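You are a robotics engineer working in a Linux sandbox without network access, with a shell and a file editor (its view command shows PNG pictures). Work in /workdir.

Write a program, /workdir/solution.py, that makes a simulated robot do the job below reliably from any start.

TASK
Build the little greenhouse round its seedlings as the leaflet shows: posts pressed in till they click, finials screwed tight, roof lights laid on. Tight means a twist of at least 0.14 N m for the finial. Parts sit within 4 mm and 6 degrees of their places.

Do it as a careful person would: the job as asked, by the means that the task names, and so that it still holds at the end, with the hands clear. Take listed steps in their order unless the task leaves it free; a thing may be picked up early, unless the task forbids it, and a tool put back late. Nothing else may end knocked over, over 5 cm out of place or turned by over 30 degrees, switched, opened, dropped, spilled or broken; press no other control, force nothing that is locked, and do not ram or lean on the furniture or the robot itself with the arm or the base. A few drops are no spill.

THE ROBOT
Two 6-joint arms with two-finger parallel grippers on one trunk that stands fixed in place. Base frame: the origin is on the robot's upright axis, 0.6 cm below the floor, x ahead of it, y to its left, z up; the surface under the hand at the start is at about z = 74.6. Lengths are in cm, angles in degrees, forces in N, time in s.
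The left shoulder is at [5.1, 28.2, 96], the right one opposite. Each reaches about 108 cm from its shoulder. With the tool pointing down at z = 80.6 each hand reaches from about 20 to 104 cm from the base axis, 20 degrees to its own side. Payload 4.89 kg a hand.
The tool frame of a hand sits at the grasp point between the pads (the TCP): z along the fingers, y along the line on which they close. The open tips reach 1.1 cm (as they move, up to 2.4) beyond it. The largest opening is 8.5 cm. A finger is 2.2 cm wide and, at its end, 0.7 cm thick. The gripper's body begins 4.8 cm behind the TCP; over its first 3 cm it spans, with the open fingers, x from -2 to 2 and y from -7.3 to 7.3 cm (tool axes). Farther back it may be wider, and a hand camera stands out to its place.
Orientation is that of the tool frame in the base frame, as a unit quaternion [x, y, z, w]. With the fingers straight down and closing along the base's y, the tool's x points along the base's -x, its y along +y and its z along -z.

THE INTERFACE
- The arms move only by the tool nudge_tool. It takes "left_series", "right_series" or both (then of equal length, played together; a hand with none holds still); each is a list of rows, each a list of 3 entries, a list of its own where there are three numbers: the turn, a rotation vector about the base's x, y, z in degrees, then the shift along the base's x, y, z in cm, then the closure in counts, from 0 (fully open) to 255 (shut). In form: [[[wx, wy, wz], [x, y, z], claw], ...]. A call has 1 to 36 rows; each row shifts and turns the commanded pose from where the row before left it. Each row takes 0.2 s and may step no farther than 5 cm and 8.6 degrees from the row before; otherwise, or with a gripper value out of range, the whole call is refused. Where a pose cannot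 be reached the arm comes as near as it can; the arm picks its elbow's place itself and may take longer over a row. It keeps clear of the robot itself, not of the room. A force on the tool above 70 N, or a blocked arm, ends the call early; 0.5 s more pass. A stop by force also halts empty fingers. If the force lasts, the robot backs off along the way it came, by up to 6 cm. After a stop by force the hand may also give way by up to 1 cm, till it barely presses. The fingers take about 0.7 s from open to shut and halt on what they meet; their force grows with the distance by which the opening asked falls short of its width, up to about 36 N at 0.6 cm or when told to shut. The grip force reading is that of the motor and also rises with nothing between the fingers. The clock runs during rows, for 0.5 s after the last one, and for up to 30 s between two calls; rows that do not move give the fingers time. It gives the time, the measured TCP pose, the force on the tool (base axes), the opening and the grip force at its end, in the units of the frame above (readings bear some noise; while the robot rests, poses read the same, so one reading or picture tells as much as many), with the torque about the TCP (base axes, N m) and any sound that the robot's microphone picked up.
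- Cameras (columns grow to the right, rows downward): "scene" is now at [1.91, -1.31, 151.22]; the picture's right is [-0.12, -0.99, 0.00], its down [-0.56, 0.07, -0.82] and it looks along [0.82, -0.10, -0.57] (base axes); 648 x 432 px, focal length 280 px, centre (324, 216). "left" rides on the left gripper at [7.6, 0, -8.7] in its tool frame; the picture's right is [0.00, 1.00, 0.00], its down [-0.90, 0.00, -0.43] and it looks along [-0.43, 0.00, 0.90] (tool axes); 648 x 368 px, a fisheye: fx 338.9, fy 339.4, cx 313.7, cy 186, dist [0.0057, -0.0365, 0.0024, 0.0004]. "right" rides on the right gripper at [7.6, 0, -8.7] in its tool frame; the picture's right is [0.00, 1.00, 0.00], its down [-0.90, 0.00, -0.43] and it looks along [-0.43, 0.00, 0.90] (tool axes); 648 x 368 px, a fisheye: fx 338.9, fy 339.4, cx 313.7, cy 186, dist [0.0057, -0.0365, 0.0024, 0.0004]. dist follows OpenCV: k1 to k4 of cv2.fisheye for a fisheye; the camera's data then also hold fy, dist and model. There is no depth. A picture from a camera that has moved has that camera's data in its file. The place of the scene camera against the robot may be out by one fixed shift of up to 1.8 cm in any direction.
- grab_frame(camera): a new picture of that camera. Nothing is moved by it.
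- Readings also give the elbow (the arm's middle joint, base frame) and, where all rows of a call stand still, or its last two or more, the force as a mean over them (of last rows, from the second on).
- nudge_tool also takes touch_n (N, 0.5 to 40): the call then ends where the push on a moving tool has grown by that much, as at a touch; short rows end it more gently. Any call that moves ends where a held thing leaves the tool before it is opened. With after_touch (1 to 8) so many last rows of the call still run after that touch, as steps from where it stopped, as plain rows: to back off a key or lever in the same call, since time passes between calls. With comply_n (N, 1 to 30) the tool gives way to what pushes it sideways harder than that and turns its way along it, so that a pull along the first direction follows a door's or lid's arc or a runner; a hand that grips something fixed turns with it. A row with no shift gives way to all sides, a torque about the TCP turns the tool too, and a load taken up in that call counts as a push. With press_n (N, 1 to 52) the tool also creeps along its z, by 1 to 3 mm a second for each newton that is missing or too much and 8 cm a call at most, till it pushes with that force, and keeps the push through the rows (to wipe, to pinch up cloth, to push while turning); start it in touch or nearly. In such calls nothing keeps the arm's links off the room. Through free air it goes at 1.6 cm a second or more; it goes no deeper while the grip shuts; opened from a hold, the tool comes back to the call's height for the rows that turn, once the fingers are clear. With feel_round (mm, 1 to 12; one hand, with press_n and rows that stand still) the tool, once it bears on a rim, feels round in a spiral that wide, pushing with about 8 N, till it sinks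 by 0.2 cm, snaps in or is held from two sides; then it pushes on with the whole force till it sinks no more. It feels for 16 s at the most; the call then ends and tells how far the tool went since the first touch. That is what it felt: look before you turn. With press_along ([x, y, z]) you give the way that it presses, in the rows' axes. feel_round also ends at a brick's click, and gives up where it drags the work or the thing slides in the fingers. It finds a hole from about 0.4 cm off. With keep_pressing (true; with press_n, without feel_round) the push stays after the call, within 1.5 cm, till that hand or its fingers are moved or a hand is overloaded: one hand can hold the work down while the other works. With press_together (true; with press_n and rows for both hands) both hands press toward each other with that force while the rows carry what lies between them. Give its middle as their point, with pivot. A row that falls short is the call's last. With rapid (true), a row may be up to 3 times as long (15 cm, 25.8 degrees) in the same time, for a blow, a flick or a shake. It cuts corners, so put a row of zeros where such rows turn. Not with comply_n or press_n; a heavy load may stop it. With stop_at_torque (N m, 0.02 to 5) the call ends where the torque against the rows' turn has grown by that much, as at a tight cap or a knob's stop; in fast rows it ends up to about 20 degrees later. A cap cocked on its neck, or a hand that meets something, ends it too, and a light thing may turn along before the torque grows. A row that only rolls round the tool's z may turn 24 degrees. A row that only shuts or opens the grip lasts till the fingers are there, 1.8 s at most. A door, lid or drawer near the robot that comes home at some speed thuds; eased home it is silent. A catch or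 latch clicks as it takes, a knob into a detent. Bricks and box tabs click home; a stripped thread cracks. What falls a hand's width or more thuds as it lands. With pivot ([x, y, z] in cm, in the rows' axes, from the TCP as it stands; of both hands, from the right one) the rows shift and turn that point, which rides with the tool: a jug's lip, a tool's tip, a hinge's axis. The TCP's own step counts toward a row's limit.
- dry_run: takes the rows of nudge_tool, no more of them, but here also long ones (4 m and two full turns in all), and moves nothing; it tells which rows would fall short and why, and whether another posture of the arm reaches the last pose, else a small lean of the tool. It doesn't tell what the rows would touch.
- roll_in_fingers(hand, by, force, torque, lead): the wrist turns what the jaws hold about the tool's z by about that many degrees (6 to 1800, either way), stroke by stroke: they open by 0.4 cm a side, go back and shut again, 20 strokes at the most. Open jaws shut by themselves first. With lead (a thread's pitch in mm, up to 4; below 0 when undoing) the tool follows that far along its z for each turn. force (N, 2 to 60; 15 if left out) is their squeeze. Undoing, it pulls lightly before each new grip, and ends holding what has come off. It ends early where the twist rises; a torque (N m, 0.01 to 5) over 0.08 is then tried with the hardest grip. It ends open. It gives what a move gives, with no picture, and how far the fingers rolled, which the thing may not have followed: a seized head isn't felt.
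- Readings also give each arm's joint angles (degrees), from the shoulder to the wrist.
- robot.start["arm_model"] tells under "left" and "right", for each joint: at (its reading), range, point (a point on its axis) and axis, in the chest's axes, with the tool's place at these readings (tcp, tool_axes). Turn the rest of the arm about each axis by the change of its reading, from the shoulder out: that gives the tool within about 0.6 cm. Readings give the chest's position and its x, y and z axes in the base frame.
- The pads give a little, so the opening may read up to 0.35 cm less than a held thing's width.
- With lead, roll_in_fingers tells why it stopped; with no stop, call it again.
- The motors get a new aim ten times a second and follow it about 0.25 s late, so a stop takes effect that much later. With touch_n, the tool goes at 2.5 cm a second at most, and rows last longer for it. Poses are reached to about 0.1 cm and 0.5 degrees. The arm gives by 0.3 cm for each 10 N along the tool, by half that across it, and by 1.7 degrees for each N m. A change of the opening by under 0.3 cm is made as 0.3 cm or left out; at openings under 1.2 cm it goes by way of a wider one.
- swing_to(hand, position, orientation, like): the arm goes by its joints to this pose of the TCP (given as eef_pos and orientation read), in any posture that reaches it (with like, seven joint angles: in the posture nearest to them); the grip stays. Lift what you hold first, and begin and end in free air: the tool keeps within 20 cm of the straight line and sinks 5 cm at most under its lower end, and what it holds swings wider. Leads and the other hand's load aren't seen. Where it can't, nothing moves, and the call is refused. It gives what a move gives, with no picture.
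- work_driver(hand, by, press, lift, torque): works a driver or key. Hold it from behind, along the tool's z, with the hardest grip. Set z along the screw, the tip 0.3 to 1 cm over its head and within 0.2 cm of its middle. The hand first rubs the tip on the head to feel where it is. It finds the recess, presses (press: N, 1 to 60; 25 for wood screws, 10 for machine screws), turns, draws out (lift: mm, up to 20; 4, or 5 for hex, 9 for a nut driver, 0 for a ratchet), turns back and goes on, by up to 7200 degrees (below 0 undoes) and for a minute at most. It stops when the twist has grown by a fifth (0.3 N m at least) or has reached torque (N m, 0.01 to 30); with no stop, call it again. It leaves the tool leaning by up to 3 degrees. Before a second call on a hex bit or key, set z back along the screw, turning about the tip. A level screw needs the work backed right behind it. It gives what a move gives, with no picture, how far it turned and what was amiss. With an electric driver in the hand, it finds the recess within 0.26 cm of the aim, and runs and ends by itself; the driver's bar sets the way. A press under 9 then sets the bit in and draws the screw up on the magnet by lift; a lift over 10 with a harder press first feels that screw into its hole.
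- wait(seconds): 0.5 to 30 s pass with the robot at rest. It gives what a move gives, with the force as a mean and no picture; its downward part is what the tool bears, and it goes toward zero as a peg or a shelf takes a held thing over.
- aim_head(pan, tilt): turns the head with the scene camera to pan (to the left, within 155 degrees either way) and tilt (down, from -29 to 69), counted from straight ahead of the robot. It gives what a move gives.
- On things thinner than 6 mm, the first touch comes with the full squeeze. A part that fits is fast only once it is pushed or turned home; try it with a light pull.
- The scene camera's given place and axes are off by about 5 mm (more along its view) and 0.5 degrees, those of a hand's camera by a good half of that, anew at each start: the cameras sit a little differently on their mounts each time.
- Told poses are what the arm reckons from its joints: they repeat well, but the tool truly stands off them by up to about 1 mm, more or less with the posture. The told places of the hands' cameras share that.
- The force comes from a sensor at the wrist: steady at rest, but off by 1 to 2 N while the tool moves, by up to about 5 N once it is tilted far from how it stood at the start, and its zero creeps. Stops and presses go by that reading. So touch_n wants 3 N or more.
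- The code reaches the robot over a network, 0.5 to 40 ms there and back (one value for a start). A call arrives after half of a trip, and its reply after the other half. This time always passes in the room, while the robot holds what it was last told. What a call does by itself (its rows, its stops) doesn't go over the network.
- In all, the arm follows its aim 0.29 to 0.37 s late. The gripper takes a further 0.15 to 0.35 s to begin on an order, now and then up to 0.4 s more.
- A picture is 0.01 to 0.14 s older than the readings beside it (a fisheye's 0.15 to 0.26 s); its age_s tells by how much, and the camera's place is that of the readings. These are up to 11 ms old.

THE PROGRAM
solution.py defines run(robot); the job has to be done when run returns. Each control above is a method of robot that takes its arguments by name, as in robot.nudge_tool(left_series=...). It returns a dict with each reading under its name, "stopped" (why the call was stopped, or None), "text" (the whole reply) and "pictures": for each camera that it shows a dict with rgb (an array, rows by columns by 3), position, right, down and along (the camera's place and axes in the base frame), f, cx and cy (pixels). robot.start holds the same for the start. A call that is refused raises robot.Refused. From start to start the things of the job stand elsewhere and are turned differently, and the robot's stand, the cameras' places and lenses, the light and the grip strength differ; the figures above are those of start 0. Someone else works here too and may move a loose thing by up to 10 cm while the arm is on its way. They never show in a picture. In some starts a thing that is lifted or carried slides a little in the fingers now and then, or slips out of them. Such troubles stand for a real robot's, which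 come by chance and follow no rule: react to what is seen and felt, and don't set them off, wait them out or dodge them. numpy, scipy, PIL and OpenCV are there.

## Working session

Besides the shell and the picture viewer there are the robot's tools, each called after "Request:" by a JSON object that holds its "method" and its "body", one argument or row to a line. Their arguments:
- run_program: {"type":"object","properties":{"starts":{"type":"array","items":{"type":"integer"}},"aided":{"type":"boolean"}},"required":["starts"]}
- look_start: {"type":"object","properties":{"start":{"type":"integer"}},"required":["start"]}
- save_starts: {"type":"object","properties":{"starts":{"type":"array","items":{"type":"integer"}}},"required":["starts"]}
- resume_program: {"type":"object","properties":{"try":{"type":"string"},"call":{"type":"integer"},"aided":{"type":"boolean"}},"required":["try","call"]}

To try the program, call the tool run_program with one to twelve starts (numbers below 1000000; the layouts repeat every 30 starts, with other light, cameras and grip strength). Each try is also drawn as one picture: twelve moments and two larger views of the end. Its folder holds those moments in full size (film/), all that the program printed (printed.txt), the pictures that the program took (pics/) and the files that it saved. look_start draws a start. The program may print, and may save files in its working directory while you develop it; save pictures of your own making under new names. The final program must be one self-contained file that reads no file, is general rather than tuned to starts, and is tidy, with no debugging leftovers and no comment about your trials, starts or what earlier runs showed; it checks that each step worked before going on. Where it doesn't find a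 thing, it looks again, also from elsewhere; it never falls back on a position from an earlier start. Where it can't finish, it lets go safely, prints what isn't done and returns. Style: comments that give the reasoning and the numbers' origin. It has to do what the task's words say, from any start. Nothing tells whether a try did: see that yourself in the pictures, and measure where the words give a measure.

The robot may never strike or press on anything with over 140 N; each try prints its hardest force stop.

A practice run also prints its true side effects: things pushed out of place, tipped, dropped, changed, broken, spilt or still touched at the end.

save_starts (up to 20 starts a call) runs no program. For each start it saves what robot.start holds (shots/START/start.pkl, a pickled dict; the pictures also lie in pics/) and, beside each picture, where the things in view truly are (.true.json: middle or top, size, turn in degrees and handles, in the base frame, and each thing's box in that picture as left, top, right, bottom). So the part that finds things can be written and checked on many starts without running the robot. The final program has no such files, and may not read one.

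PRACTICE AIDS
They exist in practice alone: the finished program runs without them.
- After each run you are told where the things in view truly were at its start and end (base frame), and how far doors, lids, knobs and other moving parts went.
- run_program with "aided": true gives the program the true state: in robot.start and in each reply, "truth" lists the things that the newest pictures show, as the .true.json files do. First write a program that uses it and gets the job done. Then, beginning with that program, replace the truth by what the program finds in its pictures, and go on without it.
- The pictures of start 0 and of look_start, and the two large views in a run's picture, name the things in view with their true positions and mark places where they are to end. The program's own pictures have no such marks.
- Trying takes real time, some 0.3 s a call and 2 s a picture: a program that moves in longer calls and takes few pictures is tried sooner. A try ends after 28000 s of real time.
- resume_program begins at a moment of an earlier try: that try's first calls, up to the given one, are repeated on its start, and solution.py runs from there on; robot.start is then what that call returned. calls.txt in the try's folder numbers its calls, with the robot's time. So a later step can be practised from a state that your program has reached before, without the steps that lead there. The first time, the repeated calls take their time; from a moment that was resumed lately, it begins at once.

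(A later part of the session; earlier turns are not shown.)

```bash
cd /workdir && cat src/00_head.py src/40_search.py src/35_fallen.py src/50_arm.py
```

```text
"""Builds the little greenhouse round its seedlings.

Lengths are in cm, angles in degrees; poses are 4x4 matrices.
"""
import contextlib
import copy
import itertools

import cv2
import numpy as np
from numpy.linalg import inv, norm
from scipy import ndimage
from scipy.spatial import ConvexHull
from scipy.spatial.transform import Rotation


# ---------------------------------------------------------------- finding things by their colour

CELL = 0.4
TELLING_PAINT = {'leaflet': 'paper', 'plinth': 'red', 'pot': 'leaf', 'finial': 'brass',
                 'mat': 'green', 'post rack': 'green', 'post': 'green', 'gable': 'green', 'beam': 'green',
                 'pane rack': 'white', 'long pane': 'white', 'short pane': 'white', 'roof light': 'white'}


def likeness(view, paint):
    """For each pixel: how much it looks like the paint, and whether the fingers leave it free."""
    light, red, yellow = np.moveaxis(view.image / TRUST, -1, 0)
    pale = ramp(abs(red), 0.17, 0.11) * ramp(yellow, 0.22, 0.14)
    like = {'table': ramp(red, 0.1, 0.16) * ramp(yellow - red, -0.07, -0.02) * ramp(yellow - red, 0.26, 0.2),
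            'red': ramp(red - yellow, 0.02, 0.08) * ramp(red, 0.15, 0.22) * ramp(light, 3.8, 4.1),
            'green': ramp(red, 0.05, -0.1) * ramp(yellow, 0.5, 0.4) * ramp(yellow, 0, 0.06),
            'leaf': ramp(red, 0, -0.15) * ramp(yellow, 0.36, 0.46),
            'brass': ramp(yellow - red, 0.18, 0.3) * ramp(red, -0.05, 0.03),
            'white': pale * ramp(light, 4.85, 5.15),
            'paper': pale * ramp(light, 4.2, 4.5)}[paint]
    free = np.ones(like.shape, np.float32)
    points = view.fingers.shape.edges[:, :3]
    for side in BOTH:
        pixels = view.project(apply(view.fingers.T, points[side * points[:, 1] > 0]))
        cv2.fillConvexPoly(free, cv2.convexHull(pixels.astype(np.int32)), 0)
    return np.dstack([like * free, free]).astype(np.float32)


def layers(views, paint, xs, ys, heights):
    """For each height, a map of how much the views agree that this paint is there."""
    likes, result = [likeness(view, paint) for view in views], {}
    for z in heights:
        points = np.stack(np.meshgrid(xs, ys, z, indexing='ij'), -1)[:, :, 0]
        total = np.zeros((len(xs), len(ys), 2))
        for view, like in zip(views, likes):
            pixels = view.project(points)
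            weight = view.shows(pixels) * (40 / norm(points - view.T[:3, 3], axis=-1)) ** 4
            total += cv2.remap(like, pixels.astype(np.float32), None, cv2.INTER_LINEAR) * weight[..., None]
        result[z] = (total[..., 0] / (total[..., 1] + 1e-3)).astype(np.float32)
    return result


def pattern(things):
    """The paint of things that stand at the origin, and points just inside and just outside it."""
    paint = TELLING_PAINT[things[0].kind]
    size = max(norm(apply(t.T, t.shape.corners)[:, :2], axis=1).max() for t in things) + 2
    axis = np.arange(-size, size, CELL)
    eye = np.array([0, 0, 2000.0])
    rays = unit(np.stack(np.meshgrid(axis, axis, 0, indexing='ij'), -1).reshape(-1, 3) - eye)
    depth, seen = (a.reshape(len(axis), -1) for a in cast(things, eye, rays))
    inside = seen == PAINTS.index(paint)
    distance, nearest = ndimage.distance_transform_edt(~inside, CELL, return_indices=True)
    points = eye + rays.reshape(len(axis), -1, 3) * depth[tuple(nearest)][..., None]
    unknown = np.isfinite(depth) & (seen == PAINTS.index('other'))
    random = np.random.default_rng(0)
    return paint, [random.permutation(points[mask])[:120] for mask in (
        inside & (ndimage.distance_transform_edt(inside | unknown, CELL) < 1.3),
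        (distance > 0.7) & (distance < 1.3) & ~unknown)]


def candidates(views, paint, sets, centre, span, yaws):
    """Where within `span` of `centre` a pattern shows, the best first: (score from 0 to 1, pose)."""
    points = np.vstack(sets)
    weights = np.concatenate([np.full(len(s), sign / len(s), np.float32) for s, sign in zip(sets, (1, -1))])
    heights = centre[2] + np.round(points[:, 2] * 2) / 2
    cells = [np.rint(apply(upright(yaw=yaw), points)[:, :2] / CELL).astype(int) for yaw in yaws]
    low, high = np.min(cells, (0, 1)), np.max(cells, (0, 1))
    half = np.ceil(np.array(span) / CELL).astype(int)
    xs, ys = (centre[k] + CELL * np.arange(low[k] - half[k], high[k] + half[k] + 1) for k in (0, 1))
    maps = layers(views, paint, xs, ys, set(heights))
    scores = np.zeros((len(yaws), *(2 * half + 1)), np.float32)
    for score, offsets in zip(scores, cells):
        for (i, j), z, weight in zip(offsets - low, heights, weights):
            score += weight * maps[z][i:i + score.shape[0], j:j + score.shape[1]]
    best = scores.max(0)
    peaks = np.argwhere((best == ndimage.maximum_filter(best, 7)) & (best > 0.12))
    return [(best[i, j], upright(*(centre[:2] + CELL * ([i, j] - half)), centre[2], yaws[scores[:, i, j].argmax()]))
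            for i, j in sorted(peaks, key=lambda p: -best[tuple(p)])[:30]]


class Scene:
    """What is known to be on the table."""

    def __init__(self):
        self.table = Thing('table')
        self.things = [self.table]

    @property
    def level(self):
        return self.table.T[2, 3]

    def all(self, kind):
        return [t for t in self.things if t.kind == kind]

    def others(self, *things):
        return [t for t in self.things if t not in things and t.parent not in things]

    def without(self, *things):
        rest = copy.copy(self)
        rest.things = self.others(*things)
        return rest

    def on_table(self, points, margin=0):
        return (apply(inv(self.table.T), points)[..., :2] > margin).all(-1) & (
            apply(inv(self.table.T), points)[..., 0] < 66 - margin)

    def find_table(self, views, level):
        """By its front edge and its right end."""
        sets = [np.array([(d, y, 0) for y in range(2, 112, 2)] + [(x, d, 0) for x in range(2, 50)]) for d in (0.6, -0.6)]
        found = candidates(views, 'table', sets, np.array([60, -70, level]), (22, 35), np.arange(-15, 15, 0.5))
        if not found or found[0][0] < 0.4:
            return False
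        self.table.T = found[0][1]
        return True

    def find_bystanders(self, views):
        for kind, middle in (('leaflet', (46, 64, 0)), ('mat', (24, 128, 0))):
            found = candidates(views, *pattern([Thing(kind)]), apply(self.table.T, middle), (15, 30),
                               yaw_of(self.table.T) + np.arange(-20, 21, 2))
            self.things += [Thing(kind, T) for score, T in found[:1] if score > 0.4]

    def calibrate(self, views):
        """Fits how the cameras sit on their mounts, the table's height and all places together."""
        hands = list(dict.fromkeys(view.hand for view in views))
        loose = [t for t in self.things if not t.parent and t is not self.table]
        table, starts = self.table.T, [t.T for t in loose]
        mounts = [hand.mount for hand in hands]

        def place(x):
            self.table.T = upright(z=x[0]) @ table
            threes = iter(x[1:].reshape(-1, 3))
            for hand, mount in zip(hands, mounts):
                hand.mount = mount @ pose(next(threes), next(threes))
            for thing, start, (dx, dy, yaw) in zip(loose, starts, threes):
                thing.T = start @ upright(dx, dy, x[0], yaw)

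        crisp = [t for t in self.things if t.kind not in ('table', 'leaflet', 'mat', 'pot', 'finial')]
        pairs = [(view, t) for view in views for t in [view.fingers, *crisp]]
        return align(pairs, self.things, place, [0.4] + [0.25] * 6 * len(hands) + [0.3, 0.3, 1] * len(loose))

    def follow(self, thing, views, spread, about=None, sags=()):
        """Measures a thing again, and says whether it is still about there. Unless it matches as if it had
        hardly moved, it is also tried lower by the `sags`, and with a wider spread."""
        before, best = thing.T, (0.45, None)
        for sag, scale, penalty in ((0, 1, 0), *[(sag, 1, 0.08) for sag in sags], (0, 4, 0.1)):
            thing.T = upright(z=-sag) @ before
            fit = refit(thing, views, self.things, scale * np.array(spread), about)
            best = max(best, (fit.share - penalty, thing.T), key=lambda b: b[0])
            if best[0] > 0.78:
                break
        thing.T = before if best[1] is None else best[1]
        return best[1] is not None

    def area(self, thing, within):
        """The middle and half sides of the patch of table round a thing; without a limit, of all of it."""
        if within:
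            return np.array([*thing.middle[:2], self.level]), np.array([within, within])
        return apply(self.table.T, (33, 64, 0)), np.array([42, 68])

    def seek(self, thing, views, within=None, height=0):
        """Looks for a thing that stands upright on the table, and says whether it is found."""
        centre, span = self.area(thing, within)
        centre[2] -= thing.shape.corners[:, 2].min()
        group, others, before, found = family(thing, self.things), self.others(thing), thing.T, []
        yaws = [0] if thing.kind in ('pot', 'finial') else np.arange(0, 360 if thing.kind == 'pane rack' else 180, 3)
        thing.T = np.eye(4)
        for score, T in candidates(views, *pattern(group), centre, span, yaws):
            thing.T = T
            foot = apply(T, 0.7 * thing.shape.edges[:, :3] + 0.3 * thing.shape.middle)
            foot[:, 2] = self.level + 0.2
            if len(found) < 5 and self.on_table(T[:3, 3]) and np.mean(gaps(others, foot) < 0) < 0.25:
                fit = refit(thing, views, self.things, (0.3, 0.3, height, 0, 0, 1.5))
                found.append((score * fit.share * (fit.share > 0.45), thing.T))
                log('seek', thing.kind, score, fit.share)
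        quality, thing.T = max([(0.15, before)] + found, key=lambda f: f[0])
        return quality > 0.15

    def seek_fallen(self, part, views, within=None):
        """Looks for a part however it lies, and says whether it is found."""
        before, found = part.T, []
        for score, part.T in tumbled_poses(self, part, views, *self.area(part, within))[:12]:
            fit = refit(part, views, self.things, [0.3] * 3 + [25 / part.shape.radius] * 3, pose(part.middle))
            found.append((score * fit.share * (fit.share > 0.45), part.T))
            log('fallen', part.kind, score, fit.share, part.middle, part.T[:3, 2])
        quality, part.T = max([(0.1, before)] + found, key=lambda f: f[0])
        return quality > 0.1

    def add(self, kind, views, height=0):
        thing = Thing(kind)
        self.things += [thing] + [Thing(part, T, thing) for part, T in RACKS.get(kind, [])]
        if self.seek(thing, views, height=height):
            return thing
        self.things = self.others(thing)



# ---------------------------------------------------------------- finding a part that has fallen

def skin(shape, count=150):
    """Points spread evenly over a shape, their normals and their paints."""
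    random, hits = np.random.default_rng(0), []
    for eye in shape.middle + 100 * unit(random.normal(size=(100, 3))):
        rays = unit(shape.middle + shape.radius * random.uniform(-1, 1, (100, 3)) - eye)
        depth, paint = shape.cast(eye, rays)
        hits += [[*(eye + d * ray), p] for ray, d, p in zip(rays, depth, paint) if d < np.inf]
    points, paints = np.hsplit(random.permutation(hits)[:count], [3])
    return points, shape.planes[abs(points @ shape.planes[:, :3].T + shape.planes[:, 3]).argmin(1), :3], paints[:, 0].astype(int)


def surprise(view, things):
    """For every second pixel: how far off the known things are, and how much better than they each paint
    would explain its colour, from -1 to 1."""
    pixels = np.moveaxis(np.mgrid[:view.rgb.shape[0]:2, :view.rgb.shape[1]:2][::-1], 0, -1)
    depth, known = (a.reshape(pixels.shape[:2])
                    for a in cast([view.fingers, *things], view.T[:3, 3], view.rays(pixels.reshape(-1, 2))))
    misfits = 0.4
    for light in (1, 0.6, 0.35, 0.2):   # side faces are darker than tops
        shades = np.log(light * (np.exp(SHADES @ inv(MIX)) - BLACK) + BLACK) @ MIX
        misfits = np.minimum(misfits, norm(view.image[::2, ::2, None] - shades.astype(np.float32), axis=-1) + 0.04 * (1 - light))
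    gains = np.clip((np.take_along_axis(misfits, known[..., None], -1) - misfits) / 0.15, -1, 1)
    return depth, gains * (view.shows(pixels) & (known != PAINTS.index('other')))[..., None]


def tumbled_poses(scene, part, views, centre, span):
    """Poses in any attitude, within `span` of `centre`, in which a part would cover what nothing else explains."""
    points, normals, paints = skin(part.shape)
    points, corners = points - part.shape.middle, part.shape.corners - part.shape.middle
    surprises = [surprise(view, scene.others(part)) for view in views]
    random = np.random.default_rng(0)

    def score(middles, turns, lenience):
        R = turns.as_matrix()
        middles[:, 2] = np.maximum(middles[:, 2], scene.level - (R[:, 2] @ corners.T).min(1))
        where, facing = middles[:, None] + points @ R.transpose(0, 2, 1), normals @ R.transpose(0, 2, 1)
        total = 0
        for view, (depth, gains) in zip(views, surprises):
            column, row = np.clip(np.rint(view.project(where) / 2), 0, np.array(depth.shape[::-1]) - 1).astype(int).T
            sight = view.T[:3, 3] - where
            area = np.maximum(dot(facing, unit(sight)), 0) * (norm(sight, axis=-1) < depth[row.T, column.T])
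            total += (area * np.maximum(gains[row.T, column.T, paints], lenience - 1)).mean(1)
        return 4 * total / len(views)       # on average a quarter of a surface faces the eye

    # Many blind throws first; the best of them then climb to the pose that suits them best.
    count = int(10 * span[0] * span[1]) + 2000
    middles = np.column_stack([centre[:2] + span * random.uniform(-1, 1, (count, 2)),
                               scene.level + random.exponential(2, count)])
    quaternions = random.normal(size=(count, 4))
    quaternions[::3, :2] = 0        # it may well have landed upright
    turns = Rotation.from_quat(quaternions)
    best = np.argsort(-score(middles, turns, 1))[:40]
    for reach in np.geomspace(1, 0.04, 40):
        picks = np.repeat(best, 16)
        jolts = reach * random.normal(size=(len(picks), 6)) * (np.arange(len(picks)) % 16 / 15)[:, None]
        middles, turns = middles[picks] + 1.5 * jolts[:, :3], Rotation.from_rotvec(2 / part.shape.radius * jolts[:, 3:]) * turns[picks]
        scores = score(middles, turns, reach ** 2)
        best = 16 * np.arange(len(best)) + scores.reshape(-1, 16).argmax(1)
    return [(scores[i], pose(middles[i], turns[i].as_rotvec(degrees=True)) @ pose(-part.shape.middle))
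            for i in sorted(best, key=lambda i: -scores[i])]

# ---------------------------------------------------------------- the arms

SIDES = {'left': 1, 'right': -1}
FULL_STRETCH = 80.8         # upper arm and forearm together are 81.7 long
DOWN = pose(turn=(0, 180, 0))


def arm_base(side):
    return np.array([6, 42 * side, 96])


def parked(side):
    """Where a hand waits while the other one works."""
    return upright(38, 32 * side, 106) @ DOWN


def posture(side, T):
    """For tool poses: the distance from shoulder to wrist, the last joint's angle, and the three wrist
    joints' places. The link lengths are those of the robot's arm model."""
    x, z = T[..., :3, 0], T[..., :3, 2]
    third = T[..., :3, 3] - 24.2 * z
    dx, dy = np.moveaxis((third - arm_base(side))[..., :2], -1, 0)
    swing = np.arctan2(dy, dx) + side * np.arcsin(np.minimum(1, 13.4 / np.hypot(dx, dy)))
    aside = np.stack([-np.sin(swing), np.cos(swing), 0 * swing], -1)
    back = unit(np.cross(aside, z))
    second = third + 10 * back
    first = second + 13.4 * side * aside
    roll = np.degrees(np.arctan2(dot(np.cross(back, x), z), dot(back, x)))
    return norm(first - arm_base(side), axis=-1), roll, np.stack([first, second, third], -2)


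def raised(T, height):
    return upright(z=height) @ T


def within_reach(side, T):
    """The pose, drawn toward the shoulder if the arm is too short for it."""
    step = upright(*0.2 * unit((arm_base(side) - T[:3, 3])[:2]))
    for _ in range(300):
        if posture(side, T)[0] <= FULL_STRETCH:
            break
        T = step @ T
    return T


def between(side, start, end, step):
    """Poses along a straight line, no more than a row apart; the last joint keeps off its stop."""
    rolls = posture(side, start)[1], posture(side, end)[1]
    count = max(1, int(np.ceil(norm(end[:3, 3] - start[:3, 3]) / step)), int(abs(rolls[1] - rolls[0]) / 9))
    while True:
        way = [start]
        for share in np.arange(1, count + 1) / count:
            T = start + share * (end - start)
            z = T[:3, 2] = unit(T[:3, 2])
            wrist = posture(side, T)[2]
            x = apply(pose(turn=z * np.interp(share, (0, 1), rolls)), unit(wrist[1] - wrist[2]))
            T[:3, :2] = np.column_stack([x, np.cross(z, x)])
            way.append(T)
        if all(norm(turn_of(b @ inv(a))) < 8.4 for a, b in zip(way, way[1:])):
            return way[1:]
        count += 1


def gripper_points(shut, opened):
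    """Points on the fingers, between two openings, and half a cm outside the rest of the hand."""
    tip, y = tip_reach(shut), opened / 2
    fingers = [(x, b, z) for x in (-1.1, -0.4, 0.4, 1.1) for b, z in (
        (y, tip), (y + 0.8, tip), (y + 1.4, tip - 0.7), (y + 1.5, tip - 2.2))]
    links = [(x, b, z) for x in (-2.2, -0.8, 0.8, 2.2) for b, z in (
        (y + 0.8, tip - 3.7), (y + 2, tip - 3.6), (y + 3.4, tip - 3.8), (y / 2 + 5, -4), (7.2, -6.5))]
    body = [(4.3 * np.cos(a), 4.3 * np.sin(a), z) for a in np.arange(16) * np.pi / 8 for z in (-7.5, -12, -17)]
    camera = itertools.product((-6.5, -4.8, 4.9, 6.7, 8.5, 10.3), (-2.8, -0.9, 0.9, 2.8), (-7.4, -12.5))
    return np.array([(x, i * b, z) for x, b, z in fingers + links for i in BOTH] + body + list(camera))


def room_round(things, side, T, points):
    """The least gap between the things and these points of the hand, the wrist or the forearm."""
    stretch, _, wrist = posture(side, T)
    elbow = (arm_base(side) + wrist[0]) / 2 + (0, 0, np.sqrt(max(0, FULL_STRETCH ** 2 - stretch ** 2)) / 2)
    spine = np.linspace([elbow, *wrist[:2]], wrist, 9).reshape(-1, 3)
    # The links are 3.9 cm in radius, and their caps stand out further.
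    return min(gaps(things, apply(T, points)).min(), gaps(things, spine, 9.0).min() - 5.5)


class Trouble(Exception):
    """A step has not worked."""


class GivenUp(Exception):
    """A step has failed too often."""


class Hand:
    def __init__(self, robot, name):
        self.robot, self.name, self.side = robot, name, SIDES[name]
        self.mount = np.eye(4)      # the camera's true pose against its told one
        self.closure, self.sounds = 0, ''
        self.load = None            # what the fingers hold,
        self.grip = None            # its pose in them when last known,
        self.origin = None          # and the pose and parent that it was lifted from
        self.note(robot.start)

    def note(self, reply):
        turn = Rotation.from_quat(reply[self.name + '_orientation']).as_rotvec(degrees=True)
        self.T = pose(reply[self.name + '_eef_pos'], turn)
        self.width = reply[self.name + '_width']
        self.sounds += str(reply.get('heard', ''))

    def order(self, control, **arguments):
        try:
            reply = getattr(self.robot, control)(**arguments)
        except self.robot.Refused as refusal:
            raise Trouble(f'the robot refuses: {refusal}') from None
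        self.note(reply)
        return reply

    @property
    def empty(self):
        return self.width < 0.2     # half the thinnest part

    def play(self, way, **options):
        """Runs through the poses, a row each; returns why it stopped early, if so. The rows start from
        the measured pose, so every move also makes good what the one before missed."""
        rows = [[turn_of(b @ inv(a)).tolist(), (b - a)[:3, 3].tolist(), self.closure]
                for a, b in zip([self.T, *way], way)]
        for first in range(0, len(rows), 36):
            stopped = self.order('nudge_tool', **{self.name + '_series': rows[first:first + 36]}, **options)['stopped']
            if self.load and (self.empty or 'left the tool' in str(stopped)):
                raise Trouble(f'the {self.load.kind} has slipped out')
            if stopped:
                return stopped

    def move(self, *stations, step=3.5):
        """A move through free air, with a last row to come to rest in."""
        way = [T for a, b in zip([self.T, *stations], stations) for T in between(self.side, a, b, step)]
        stopped = self.play(way + way[-1:])
        if stopped or norm((self.T - way[-1])[:3, 3]) > 3:
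            raise Trouble(stopped or 'the arm falls short')

    def feel(self, goal, step=0.15, force=4):
        """A slow move that ends at a touch; says whether it touched."""
        stopped = self.play(between(self.side, self.T, goal, step), touch_n=force)
        if 'blocked' in str(stopped):
            raise Trouble(stopped)
        return bool(stopped)

    def settle(self, goal, points=((0, 0, 0),), within=0.06):
        """Corrects until these points, in the tool's frame, are where the goal has them."""
        for _ in range(4):
            if norm((apply(goal, points) - apply(self.T, points)) * (1, 1, 0.4), axis=1).max() < within:
                break
            self.play(between(self.side, self.T, goal, 2))

    def ask_for(self, width):
        """Sets the opening that the fingers take up during the next move."""
        self.closure = int(np.clip(round(255 * (1 - width / 8.5)), 0, 255))

    def open_to(self, width):
        self.ask_for(width)
        self.play([self.T])

    def look(self):
        return View(self.robot.grab_frame(camera=self.name)['pictures'][self.name], self)
```

```bash
cd /workdir && cat dev/t20.py dev/drop.sh dev/e6.py dev/lib.py dev/tq.py dev/sub.py; ls runs | tail -20
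```

```text
# t20.py run:n  : play the install loop on a recorded fallen state
import sys; sys.path.insert(0,'/workdir/dev')
from lib import *
from t19 import scene_at
for k in list(SHAPES): SHAPES['junk '+k]=SHAPES[k]
for a in sys.argv[1:]:
    name,n=a.split(':'); sc,p=scene_at(name,int(n)); house=sc.things[1]; t0=time.time()
    for t in sc.things: t.kind=t.kind.replace('junk ','')
    bed_down(sc,p); goal=house.T@STEPS[p.kind][-1]
    print(a,p.kind,p.middle-(0,0,sc.level),p.T[:3,2],end=' :: ')
    for _ in range(7):
        c=Carry(sc,p,p.T,goal,building=True)
        if c.cost<np.inf: print('BUILD',c.arm,c.grasp.tilt,'%.1f'%c.cost,end=''); break
        f=first_to_move(sc,p); s=spare_place(sc,f,house.T,STEPS[p.kind][-1:] if f is p else STEPS[f.kind],footprint(sc,[house]))
        if s is None:
            d=f.toppled and drag_for(sc,f)
            if not d: print('FAIL',f.kind,f is p,end=''); break
            print('drag',d[0],(d[2]-d[1])[:2,3].round(1),'tilt %.0f'%np.degrees(np.arccos(-d[1][2,2]*.99999)),end='; '); f.T=d[2]@inv(d[1])@f.T; continue
        c=Carry(sc,f,f.T,s); print('move',f.kind,'self' if f is p else 'other',c.choice[1],c.grasp.tilt,'to',s[:2,3].round(),'lying' if s[2,2]<.7 else 'up',end='; '); f.T=s if s[2,2]<.7 else upright(*s[:2,3],sc.level,yaw_of(s))
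    print(' %.0fs'%(time.time()-t0))
#!/bin/bash
# drop.sh "python settings"
(cat /workdir/dev/e6.py; echo "$1") > /tmp/e6.py; python /workdir/dev/build.py /tmp/e6.py
# drop test: parts are let fall on purpose, then have to be found and fitted
_run=run; _print=print
def print(*a,**k):
    if 'file' not in k: log('!!',*a)
    else: _print(*a,**k)
_R=None; _ARM=[None]; _done={}
_pers=Builder.persist
def _p(self,step,*a):
    checkpoint(self,step.__name__)
    try: return _pers(self,step,*a)
    except GivenUp:
        if not a or not isinstance(a[0],str) or a[0] not in SKIP: raise
        h=self.hands[self.busy]
        if h.load: raise
        bad=[t for t in self.stock(a[0]) if t in _done]; bad=([t for t in bad if t is self.lost] or [t for t in bad if t.toppled] or bad)[:1]
        log('!! SKIPPED',a[0],len(bad)); self.lost=None
        for t in bad: t.kind='junk '+t.kind
Builder.persist=_p
_pick=Builder.pick_up
def _pk2(self,part,carry):
    hand=_pick(self,part,carry)
    if part not in _done and _R.random()<DROPS.get(part.kind,0):
        _done[part]=1; _ARM[0]=hand
        if _R.random()<LOW: _drop(hand,[raised(hand.T,-.5)]*3,1)
    return hand
Builder.pick_up=_pk2
def _drop(hand,way,k):
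    _ARM[0]=None; way=way[:k+2]; c=int(255*(1-(hand.width+1.2)/8.5))
    rows=[[turn_of(b@inv(a)).tolist(),(b-a)[:3,3].tolist(),255 if i<k else c] for i,(a,b) in enumerate(zip([hand.T,*way],way))]
    hand.order('nudge_tool',**{hand.name+'_series':rows}); log('!! DROPPED',hand.load.kind,'from',hand.load.T[:3,3])
    hand.order('nudge_tool',**{hand.name+'_series':[[[0,0,0],[0,0,2],c]]*2+[[[0,0,0],[0,0,0],255]]})
    raise Trouble('slipped out')
_mv=Hand.move
def _mv2(self,*st,step=3.5):
    if _ARM[0] is self:
        way=[T for a,b in zip([self.T,*st],st) for T in between(self.side,a,b,step)]
        _drop(self,way+way[-1:]*8,int(_R.integers(2,8)))
    return _mv(self,*st,step=step)
Hand.move=_mv2
_fa=Builder.find_again
def _fa2(self,thing):
    try: _fa(self,thing)
    finally:
        N={'pot':'potted','post':'corner','beam':'ridge','plinth':'greenh'}.get(thing.kind,thing.kind)
        tr=[t for t in self.hands['left'].robot.truth or [] if t['name'].startswith(N)]
        t=min(tr,key=lambda t:norm(thing.middle-t['centre']),default=None)
        log('!! FOUND',thing.kind,thing.middle-(0,0,self.scene.level),'tilt %.0f'%np.degrees(np.arccos(thing.T[2,2]*.999999)),*(('err',thing.middle-t['centre'],'true',t['tilt']) if t else ()))
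Builder.find_again=_fa2
def run(robot):
    global _R
    _R=np.random.default_rng(int(1e4*abs(np.sum(robot.start['left_eef_pos'])))+SEED)
    _run(Spy(robot))
_bi=Builder.__init__
def _b(self,robot):
    _bi(self,robot); self.to_do={k:v for k,v in self.to_do.items() if k in SKIP or not ONLY}
Builder.__init__=_b
import glob,pickle,json,os,sys,time
for _f in sorted(glob.glob('/workdir/src/*.py')): exec(compile(open(_f).read(),_f,'exec'))
from PIL import Image
def log(*a): pass
for _k in list(SHAPES): SHAPES["junk "+_k]=SHAPES[_k]
np.set_printoptions(precision=3,suppress=True,linewidth=200)
class H:
    def __init__(s,name,mount=None): s.name=name; s.mount=np.eye(4) if mount is None else mount
def load(f,hands):
    d=pickle.load(open(f,'rb')); h=hands[d['hand']]; l=d['last']; n=d['hand']
    h.T=pose(l[n+'_eef_pos'],Rotation.from_quat(l[n+'_orientation']).as_rotvec(degrees=True)); h.width=l[n+'_width']
    v=View(d['pic'],h); v.d=d; v.name=f.split('/')[-1][:-4]; return v
def hands0(): return {'left':H('left',np.load('/workdir/dev/mL0.npy')),'right':H('right',np.load('/workdir/dev/mR0.npy'))}
def hands(): return {'left':H('left'),'right':H('right')}
def overlay(v,outlines,s=2,crop=None,gam=.75):
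    im=(255*(v.rgb/255.)**gam).astype(np.uint8)
    os_=[o for o in outlines if o.view is v and len(o.points)]
    if crop and os_:
        P=np.vstack([o.pixels for o in os_]); c=(P.min(0)+P.max(0))/2; W,Hh=crop
        s=min(8,W/(np.ptp(P[:,0])+24),Hh/(np.ptp(P[:,1])+24)); off=np.array([W/2,Hh/2])-c*s
    elif crop: W,Hh=crop; s=W/648; off=np.zeros(2)
    else: W,Hh=int(648*s),int(368*s); off=np.zeros(2)
    im=cv2.warpAffine(im,np.array([[s,0,off[0]],[0,s,off[1]]]),(W,Hh),flags=cv2.INTER_CUBIC)
    for o in os_:
        d=o.offsets(); w=(o.strength*np.exp(-.5*((o.places-d[:,None])/.8)**2)).max(1)
        for p,k in zip(v.project(apply(o.thing.T,o.points))*s+off,w):
            cv2.circle(im,(int(p[0]*16),int(p[1]*16)),20,(0,255,255) if k>.15 else (255,0,255),-1,cv2.LINE_AA,4)
    cv2.putText(im,getattr(v,'name',''),(3,14),0,.5,(255,255,0),1)
    return im
def save(ims,cols,f='/workdir/view/m.png'):
    Hh=max(i.shape[0] for i in ims);W=max(i.shape[1] for i in ims)
    ims=[np.pad(i,((0,Hh-i.shape[0]),(0,W-i.shape[1]),(0,0))) for i in ims]
    while len(ims)%cols: ims.append(ims[0]*0)
    Image.fromarray(np.vstack([np.hstack(ims[i:i+cols]) for i in range(0,len(ims),cols)])).save(f)
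def truths(s):
    seen={}
    for f in glob.glob(f'/workdir/shots/{s}/pics/*.true.json'):
        for t in json.load(open(f))['things']: seen[(t['name'],tuple(np.round(t['centre'])))]=t
    for f in glob.glob(f'/workdir/runs/007_start{s}/S*.pkl'):
        for t in pickle.load(open(f,'rb'))['truth'] or []: seen[(t['name'],tuple(np.round(t['centre'])))]=t
    return list(seen.values())
from scipy.spatial import cKDTree
def shape_mode():
    """outline points follow a rebuilt shape"""
    def offsets(self):
        if not len(self.points): return np.zeros(0)
        P=self.thing.shape.edges[:,:3]; d,i=cKDTree(P).query(self.points)
        Q=np.where((d<.03)[:,None],P[i],self.points)
        return dot(self.view.project(apply(self.thing.T,Q))-self.pixels,self.across)
    Outline.offsets=offsets
def flat(z): return Thing('table',upright(0,0,z),shape=Shape(box('table',(40,130),100,(-2,-.5))))
def wire(v,ths,crop=(660,400),gam=.75):
    im=(255*(v.rgb/255.)**gam).astype(np.uint8); L=[]
    for t in ths:
        e=t.shape.edges; s=e[:,:3]-apply(inv(t.T),v.T[:3,3]); e=e[(dot(s,e[:,6:9])<0)|(dot(s,e[:,9:12])<0)]
        L.append(v.project(apply(t.T,e[:,:3])))
    P=np.vstack(L); P=P[v.shows(P)]; c=(P.min(0)+P.max(0))/2; W,Hh=crop
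    s=min(10,W/(np.ptp(P[:,0])+24),Hh/(np.ptp(P[:,1])+24)); off=np.array([W/2,Hh/2])-c*s
    im=cv2.warpAffine(im,np.array([[s,0,off[0]],[0,s,off[1]]]),(W,Hh),flags=cv2.INTER_CUBIC)
    for p in P*s+off: cv2.circle(im,(int(p[0]*16),int(p[1]*16)),16,(0,255,255),-1,cv2.LINE_AA,4)
    cv2.putText(im,getattr(v,'name',''),(3,14),0,.5,(255,255,0),1)
    return im
def ortho(v,T,xr,yr,res):
    X,Y=np.meshgrid(np.arange(xr[0],xr[1],res),np.arange(yr[1],yr[0],-res))
    uv=v.project(apply(T,np.stack([X,Y,0*X],-1))).astype(np.float32)
    from vis0 import grid
    return grid(cv2.remap(v.rgb,uv,None,cv2.INTER_CUBIC),xr,yr,res)
NAME={'greenhouse plinth':'plinth','potted seedling':'pot','corner post':'post','ridge beam':'beam'}
def true_things(s):
    tr=truths(s); Z=[t for t in tr if 'plinth' in t['name']][0]['centre'][2]-1.2; things=[]
    for t in tr:
        k=NAME.get(t['name'],t['name'])
        if k in SHAPES: things.append(Thing(k,upright(*t['centre'][:2],Z+{'post':1.7,'long pane':.6,'short pane':.6}.get(k,0),t['yaw']+(90 if k=='gable' else 0))))
    return Z,things
def rays_of(v,uv):
    m=(np.asarray(uv,float)-v.centre)/v.focal; d=np.hypot(m[...,0],m[...,1])+1e-9; th=d.copy()
    for _ in range(8): th=d/np.polyval(v.lens,th*th)
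    return np.concatenate([m*(np.sin(th)/d)[...,None],np.cos(th)[...,None]],-1)@v.T[:3,:3].T
def stream(f):
    out=[]
    with open(f,'rb') as h:
        while True:
            try: out.append(pickle.load(h))
            except EOFError: return out
class Run:
    def __init__(s,name):
        s.dir=sorted(glob.glob(f'/workdir/runs/{name}*'))[0] if not os.path.isdir(f'/workdir/runs/{name}') else f'/workdir/runs/{name}'
        s.calls=stream(s.dir+'/calls.pkl'); s.fits=stream(s.dir+'/fits.pkl')
        first=[int(l.split()[0]) for l in open(s.dir+'/log.txt') if l[0].isdigit()][0]; s.off=first-1
    def reply(s,n): return s.calls[n-s.off][2]
    def view(s,n,mount=None):
        name,k,q=s.calls[n-s.off]; p=dict(q['pictures'][k['camera']]); p['rgb']=cv2.imdecode(p['rgb'],1); c=k['camera']
        m=n
        while c+'_eef_pos' not in s.reply(m): m-=1
        l=s.reply(m)
        if mount is None:
            f=[f for f in s.fits if f['hand']==c]; mount=min(f,key=lambda f:abs(f['n']-n))['mount'] if f else np.eye(4)
        h=H(c,mount); h.T=pose(l[c+'_eef_pos'],Rotation.from_quat(l[c+'_orientation']).as_rotvec(degrees=True)); h.width=l[c+'_width']
        v=View(p,h); v.name=str(n); return v
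    def state(s,f):
        th=[Thing(k,T) for k,T,p in f['state']]
        for t,(k,T,p) in zip(th,f['state']):
            if p is not None: t.attach(th[p])
        return th,th[f['index']]
def scene_of(f):
    d=eval(open(f).read()); sc=Scene(); th=sc.things=[Thing(k,np.array(T)) for k,T,p in d['things']]; sc.table=th[0]
    for t,(k,T,p) in zip(th,d['things']):
        if p and not isinstance(p,str): t.parent=th[p]
    return sc
def plan_view(sc,name='',extra=(),s=6):
    im=np.full((72*s,120*s,3),255,np.uint8); Ti=inv(sc.table.T)
    px=lambda P:(np.stack([118-apply(Ti,P)[...,1],66-apply(Ti,P)[...,0]],-1)*s).astype(np.int32)
    for t in sc.things[1:]:
        c={'plinth':(160,60,40),'pot':(230,120,60),'finial':(200,170,0),'roof light':(120,120,120)}.get(t.kind,(0,0,255) if 'pane' in t.kind else (0,140,60))
        cv2.polylines(im,[cv2.convexHull(px(apply(t.T,t.shape.corners)))],True,c,1,cv2.LINE_AA)
    for t in extra: cv2.polylines(im,[cv2.convexHull(px(apply(t.T,t.shape.corners)))],True,(255,0,255),1,cv2.LINE_AA)
    cv2.polylines(im,[px(apply(sc.table.T,np.array([(0,120,0),(0,0,0),(66,0,0)])))],False,(0,0,0),1)
    for side in (1,-1):
        a=np.linspace(-1.3,1.3,60); cv2.polylines(im,[px(arm_base(side)+90*np.stack([np.cos(a),np.sin(a),0*a],-1))],False,(200,200,200),1)
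    cv2.putText(im,str(name),(3,14),0,.5,(0,0,0),1); return im
# tq.py RUNPREFIX: one line per drop
import sys,glob,re
for d in sorted(glob.glob(f'/workdir/runs/{sys.argv[1]}*')):
    n=0; out=[]; seen={}
    def add(k,t='',most=1):
        seen[k]=seen.get(k,0)+1
        if seen[k]<=most: out.append(f'{n}:{k}{t}|')
    for l in open(d+'/log.txt'):
        l=l.strip()
        if l[:1].isdigit():
            n=int(l.split()[0])
            if 'out of reach' in l: add('SHORT')
        if l.startswith('!! DROPPED'): seen={}; out.append('\n'+d[-3:]+' '); add('DROP')
        elif not out: continue
        elif l.startswith('!! FOUND') and 'plinth' not in l:
            m=re.search(r'\[(.*?)\] tilt (\d+)',l); add('F',' (%.0f,%.0f,%.1f)/%s'%(*map(float,m[1].split()),m[2]),3)
        elif l.startswith('>> drag'): add('drag','',2)
        elif l.startswith('>> put_down'): add('put','',3)
        elif l.startswith('>> insert'): add('ins')
        elif l.startswith('!!'): add(re.sub(r'the |; trying again|; giving up','',l[3:]).replace('cannot be brought within reach','NOREACH').replace('is not where it was','gone')[:40])
    print(''.join(out),end='')
def sub(f,a,b,n=1):
    f=[x for x in __import__('glob').glob('/workdir/src/'+f+'*')+__import__('glob').glob('/workdir/'+f)][0]
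    s=open(f).read(); assert a in s,(f,a); open(f,'w').write(s.replace(a,b,n))
023_start150
023_start152
023_start154
023_start156
023_start159
023_start161
023_start162
023_start163
023_start165
023_start167
023_start168
023_start169
024_start181
024_start183
024_start185
024_start188
024_start189
024_start193
024_start194
024_start196
```

```bash
cd /workdir && python dev/tq.py 024; echo; cat dev/t19.py | head -30; cat src/10_geometry.py | sed -n 55,100p; sed -n 95,142p src/20_shapes.py
```

```text
181 161:DROP|162:slipped out|177:F (86,22,0.9)/90|177:drag|194:F (84,23,0.9)/90|194:drag|205:F (84,22,0.8)/91|233:post cannot be brought to its place|292:post gone|314:arm meets something on its way to post|383:SKIPPED post 1|391:ins|
181 392:DROP|393:slipped out|408:F (76,19,2.9)/76|416:put|428:F (66,37,0.8)/90|437:put|449:F (64,36,0.9)/90|459:ins|
181 483:DROP|484:slipped out|499:F (74,15,8.3)/1|508:ins|
181 509:DROP|510:slipped out|537:F (66,23,4.8)/0|537:a post is not seen|561:F (66,23,4.8)/0|585:F (66,23,4.8)/0|609:SKIPPED post 1|617:ins|629:The greenhouse is built.|
183 166:DROP|167:slipped out|182:F (75,-9,3.1)/90|190:put|202:F (83,-5,0.9)/91|210:ins|
183 230:DROP|231:slipped out|246:F (58,-15,0.9)/90|254:put|266:F (71,-36,0.8)/91|274:put|286:F (68,-42,0.9)/91|294:ins|
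183 315:DROP|316:slipped out|326:F (73,15,6.5)/0|335:ins|
183 359:DROP|360:slipped out|377:F (64,6,0.9)/90|386:put|387:post has slipped out|404:F (67,-1,2.7)/113|412:put|424:F (83,-7,0.9)/90|432:ins|447:The greenhouse is built.|
185 157:DROP|158:slipped out|173:F (86,-5,3.1)/92|181:put|193:F (70,-30,0.8)/91|202:put|214:F (71,-32,0.8)/91|222:put|262:ins|
185 284:DROP|285:slipped out|300:F (73,22,7.6)/0|308:ins|
185 332:DROP|333:slipped out|348:F (80,22,5.9)/15|
185 358:DROP|359:slipped out|368:F (72,33,6.5)/0|376:ins|400:put|426:The greenhouse is built.|
188 198:DROP|199:slipped out|215:F (86,19,0.9)/90|224:put|237:F (69,-16,0.8)/91|247:post has slipped out|256:F (70,-16,0.8)/91|264:put|286:put|341:post cannot be brought to its place|442:ins|
188 464:DROP|465:slipped out|486:F (79,21,6.0)/0|495:ins|
188 496:DROP|497:slipped out|512:F (82,21,0.9)/90|520:put|533:F (66,-17,0.8)/91|541:put|553:F (69,-18,0.7)/91|562:put|594:post cannot be brought to its place|862:SKIPPED post 1|872:ins|
188 873:DROP|874:slipped out|889:F (67,27,0.9)/90|897:ins|937:The greenhouse is built.|
189 164:DROP|165:slipped out|175:F (77,19,6.5)/1|183:ins|
189 184:DROP|185:slipped out|194:F (78,34,6.5)/2|202:ins|
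189 247:DROP|248:slipped out|263:F (70,14,1.9)/92|273:ins|
189 296:DROP|297:slipped out|306:F (74,11,4.8)/0|308:post gone|314:F (74,11,4.8)/0|322:F (74,11,4.8)/0|356:ins|368:The greenhouse is built.|
193 144:DROP|145:slipped out|166:F (79,-5,6.0)/0|
193 175:DROP|176:slipped out|186:F (78,6,6.5)/0|195:ins|
193 236:DROP|237:slipped out|253:F (65,4,0.9)/90|262:ins|
193 284:DROP|285:slipped out|319:F (67,-19,6.5)/0|327:ins|329:post has slid in fingers|330:put|346:put|363:put|397:Not finished, since post has slid in fin|
194 146:DROP|147:slipped out|162:F (85,47,0.9)/90|170:put|182:F (73,48,0.9)/92|190:ins|
194 214:DROP|215:slipped out|224:F (75,29,4.8)/0|
194 233:DROP|234:slipped out|243:F (76,26,6.5)/7|252:ins|
194 274:DROP|275:slipped out|314:F (78,39,0.9)/90|314:drag|325:F (78,37,1.1)/91|325:drag|336:F (78,38,1.1)/92|370:post cannot be brought to its place|385:put|405:ins|422:post gone|443:put|475:The greenhouse is built.|
196 133:DROP|134:slipped out|149:F (79,24,3.4)/59|157:put|170:F (73,-13,0.8)/90|178:ins|
196 203:DROP|204:slipped out|213:F (71,45,6.5)/0|
196 224:DROP|225:slipped out|234:F (73,35,6.5)/1|
196 244:DROP|245:slipped out|254:F (72,40,6.5)/0|262:ins|316:The greenhouse is built.|
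import sys; sys.path.insert(0,'/workdir/dev')
from lib import *
def scene_at(name,n):
    r=Run(name); f=[f for f in r.fits if f['n']<=n][-1]; f=max([g for g in r.fits if g['n']==f['n'] and g['index']==f['index']],key=lambda g:g['share']); th,p=r.state(f); p.T=f['after']; sc=Scene(); sc.things=th; sc.table=th[0]; return sc,p
SHAPES['junk pot']=SHAPES['pot']
if __name__=='__main__':
  for a in sys.argv[1:]:
    name,n=a.split(':'); sc,p=scene_at(name,int(n)); h=HANDLING[p.kind]; e=efforts(sc,p.kind,[p.T])[0]
    print(a,p.kind,p.middle,p.T[:3,2])
    for g,gr in enumerate(h.grasps):
        for k,side in enumerate((1,-1)):
            t=e[k,g].argmin()
            if e[k,g,t]<np.inf:
                T=p.T@h.turns[t]@gr.T; P=gripper_points(gr.width,gr.width+1.4)
                print('  ',g,gr.tilt,side,'%.1f'%e[k,g,t],[(x.kind,round(float(room_round([x],side,T,P)),2)) for x in sc.others(p) if room_round([x],side,T,P)<.3],end=';')
    print()
    if os.environ.get("S"): t0=time.time(); s=spare_place(sc,p,[sc.things[1].T@STEPS[p.kind][0]],footprint(sc,[sc.things[1]])); print('\n ->',s is not None and (s[:3,3],s[:3,2]),time.time()-t0)
    return paint, [(x, y, z) for x, z in outline for y in (-half, half)]


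class Shape:
    """A union of painted convex solids, with sample points along their edges."""

    def __init__(self, *solids, spacing=0.3):
        planes, edges, self.starts = [], [], []
        self.paints = np.array([PAINTS.index(paint) for paint, _ in solids])
        self.corners = np.vstack([points for _, points in solids]).astype(float)
        self.middle = (self.corners.min(0) + self.corners.max(0)) / 2
        self.radius = norm(self.corners - self.middle, axis=1).max()
        for paint, (_, points) in zip(self.paints, solids):
            hull = ConvexHull(points)
            self.starts.append(len(planes))
            planes += list(np.unique(hull.equations.round(6), axis=0))
            for i, j in ((i, j) for i, near in enumerate(hull.neighbors) for j in near if i < j):
                one, other = hull.equations[[i, j], :3]
                if one @ other < 0.9999:
                    a, b = hull.points[np.intersect1d(hull.simplices[i], hull.simplices[j])]
                    count = round(np.interp(norm(b - a) / spacing, (1, 12, 72), (1, 12, 32)))
                    edges += [[*(a + (b - a) * (k + 1) / (count + 1)), *unit(b - a), *one, *other, paint]
                              for k in range(count)]
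        self.planes = np.array(planes, np.float32)
        self.edges = np.array(edges)
        # A thinned-out set of edge points and corners, for keeping clear of other things.
        points = np.vstack([self.corners, self.edges[:, :3]])
        self.rim = points[np.unique(np.floor(points / 1.1), axis=0, return_index=True)[1]]

    def cast(self, origin, rays):
        """The distance to the first hit of each ray (inf for a miss), and the paint there."""
        slope = rays.astype(np.float32) @ self.planes[:, :3].T + np.float32(1e-12)
        depth = -(self.planes @ [*origin, 1]).astype(np.float32) / slope
        enter = np.maximum.reduceat(np.where(slope < 0, depth, -np.inf), self.starts, axis=1)
        leave = np.minimum.reduceat(np.where(slope > 0, depth, np.inf), self.starts, axis=1)
        enter[(enter > leave) | (enter < 0)] = np.inf
        return enter.min(1), self.paints[enter.argmin(1)]

    def distance(self, points, down):
        """Roughly how far points lie outside; all that is below a solid counts as inside it."""
        # A pane counts as thick as a post, or it would pass between the points that stand for the hand.
        padding = max(0, 0.9 - self.corners[:, 1].max()) * abs(self.planes[:, 1])
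        heights = points.astype(np.float32) @ self.planes[:, :3].T + self.planes[:, 3] - padding
        heights[:, self.planes[:, :3] @ down > 0.8] = -np.inf
        return np.maximum.reduceat(heights, self.starts, axis=1).min(1)

    def T(self):
        return self.parent.T @ self.local if self.parent else self.local

    @T.setter
    def T(self, T):
        self.local = inv(self.parent.T) @ T if self.parent else T

    @property
    def middle(self):
        return apply(self.T, self.shape.middle)

    @property
    def toppled(self):
        return self.T[2, 2] < 0.7

    def attach(self, parent):
        T = self.T
        self.parent = parent
        self.T = T


def cast(things, origin, rays):
    """The distance and paint of the first thing on each ray."""
    depth, paint = np.full(len(rays), np.inf), np.full(len(rays), PAINTS.index('other'))
    for thing in things:
        T, shape, toward = thing.T, thing.shape, thing.middle - origin
        near = np.flatnonzero(toward @ toward - (rays @ toward) ** 2 < shape.radius ** 2)
        if len(near):
            hit, hit_paint = shape.cast(apply(inv(T), origin), rays[near] @ T[:3, :3])
            first = hit < depth[near]
            depth[near[first]], paint[near[first]] = hit[first], hit_paint[first]
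    return depth, paint


def gaps(things, points, most=3.0):
    """How far each point is from the things, and from the space beneath them."""
    result = np.full(len(points), most)
    for thing in things:
        T, shape = thing.T, thing.shape
        near = np.flatnonzero(norm((points - thing.middle)[:, :2], axis=1) < shape.radius + most)
        if len(near):
            result[near] = np.minimum(result[near], shape.distance(apply(inv(T), points[near]), -T[2, :3]))
    return result


def family(thing, things):
    return [thing] + [t for t in things if t.parent is thing]
```

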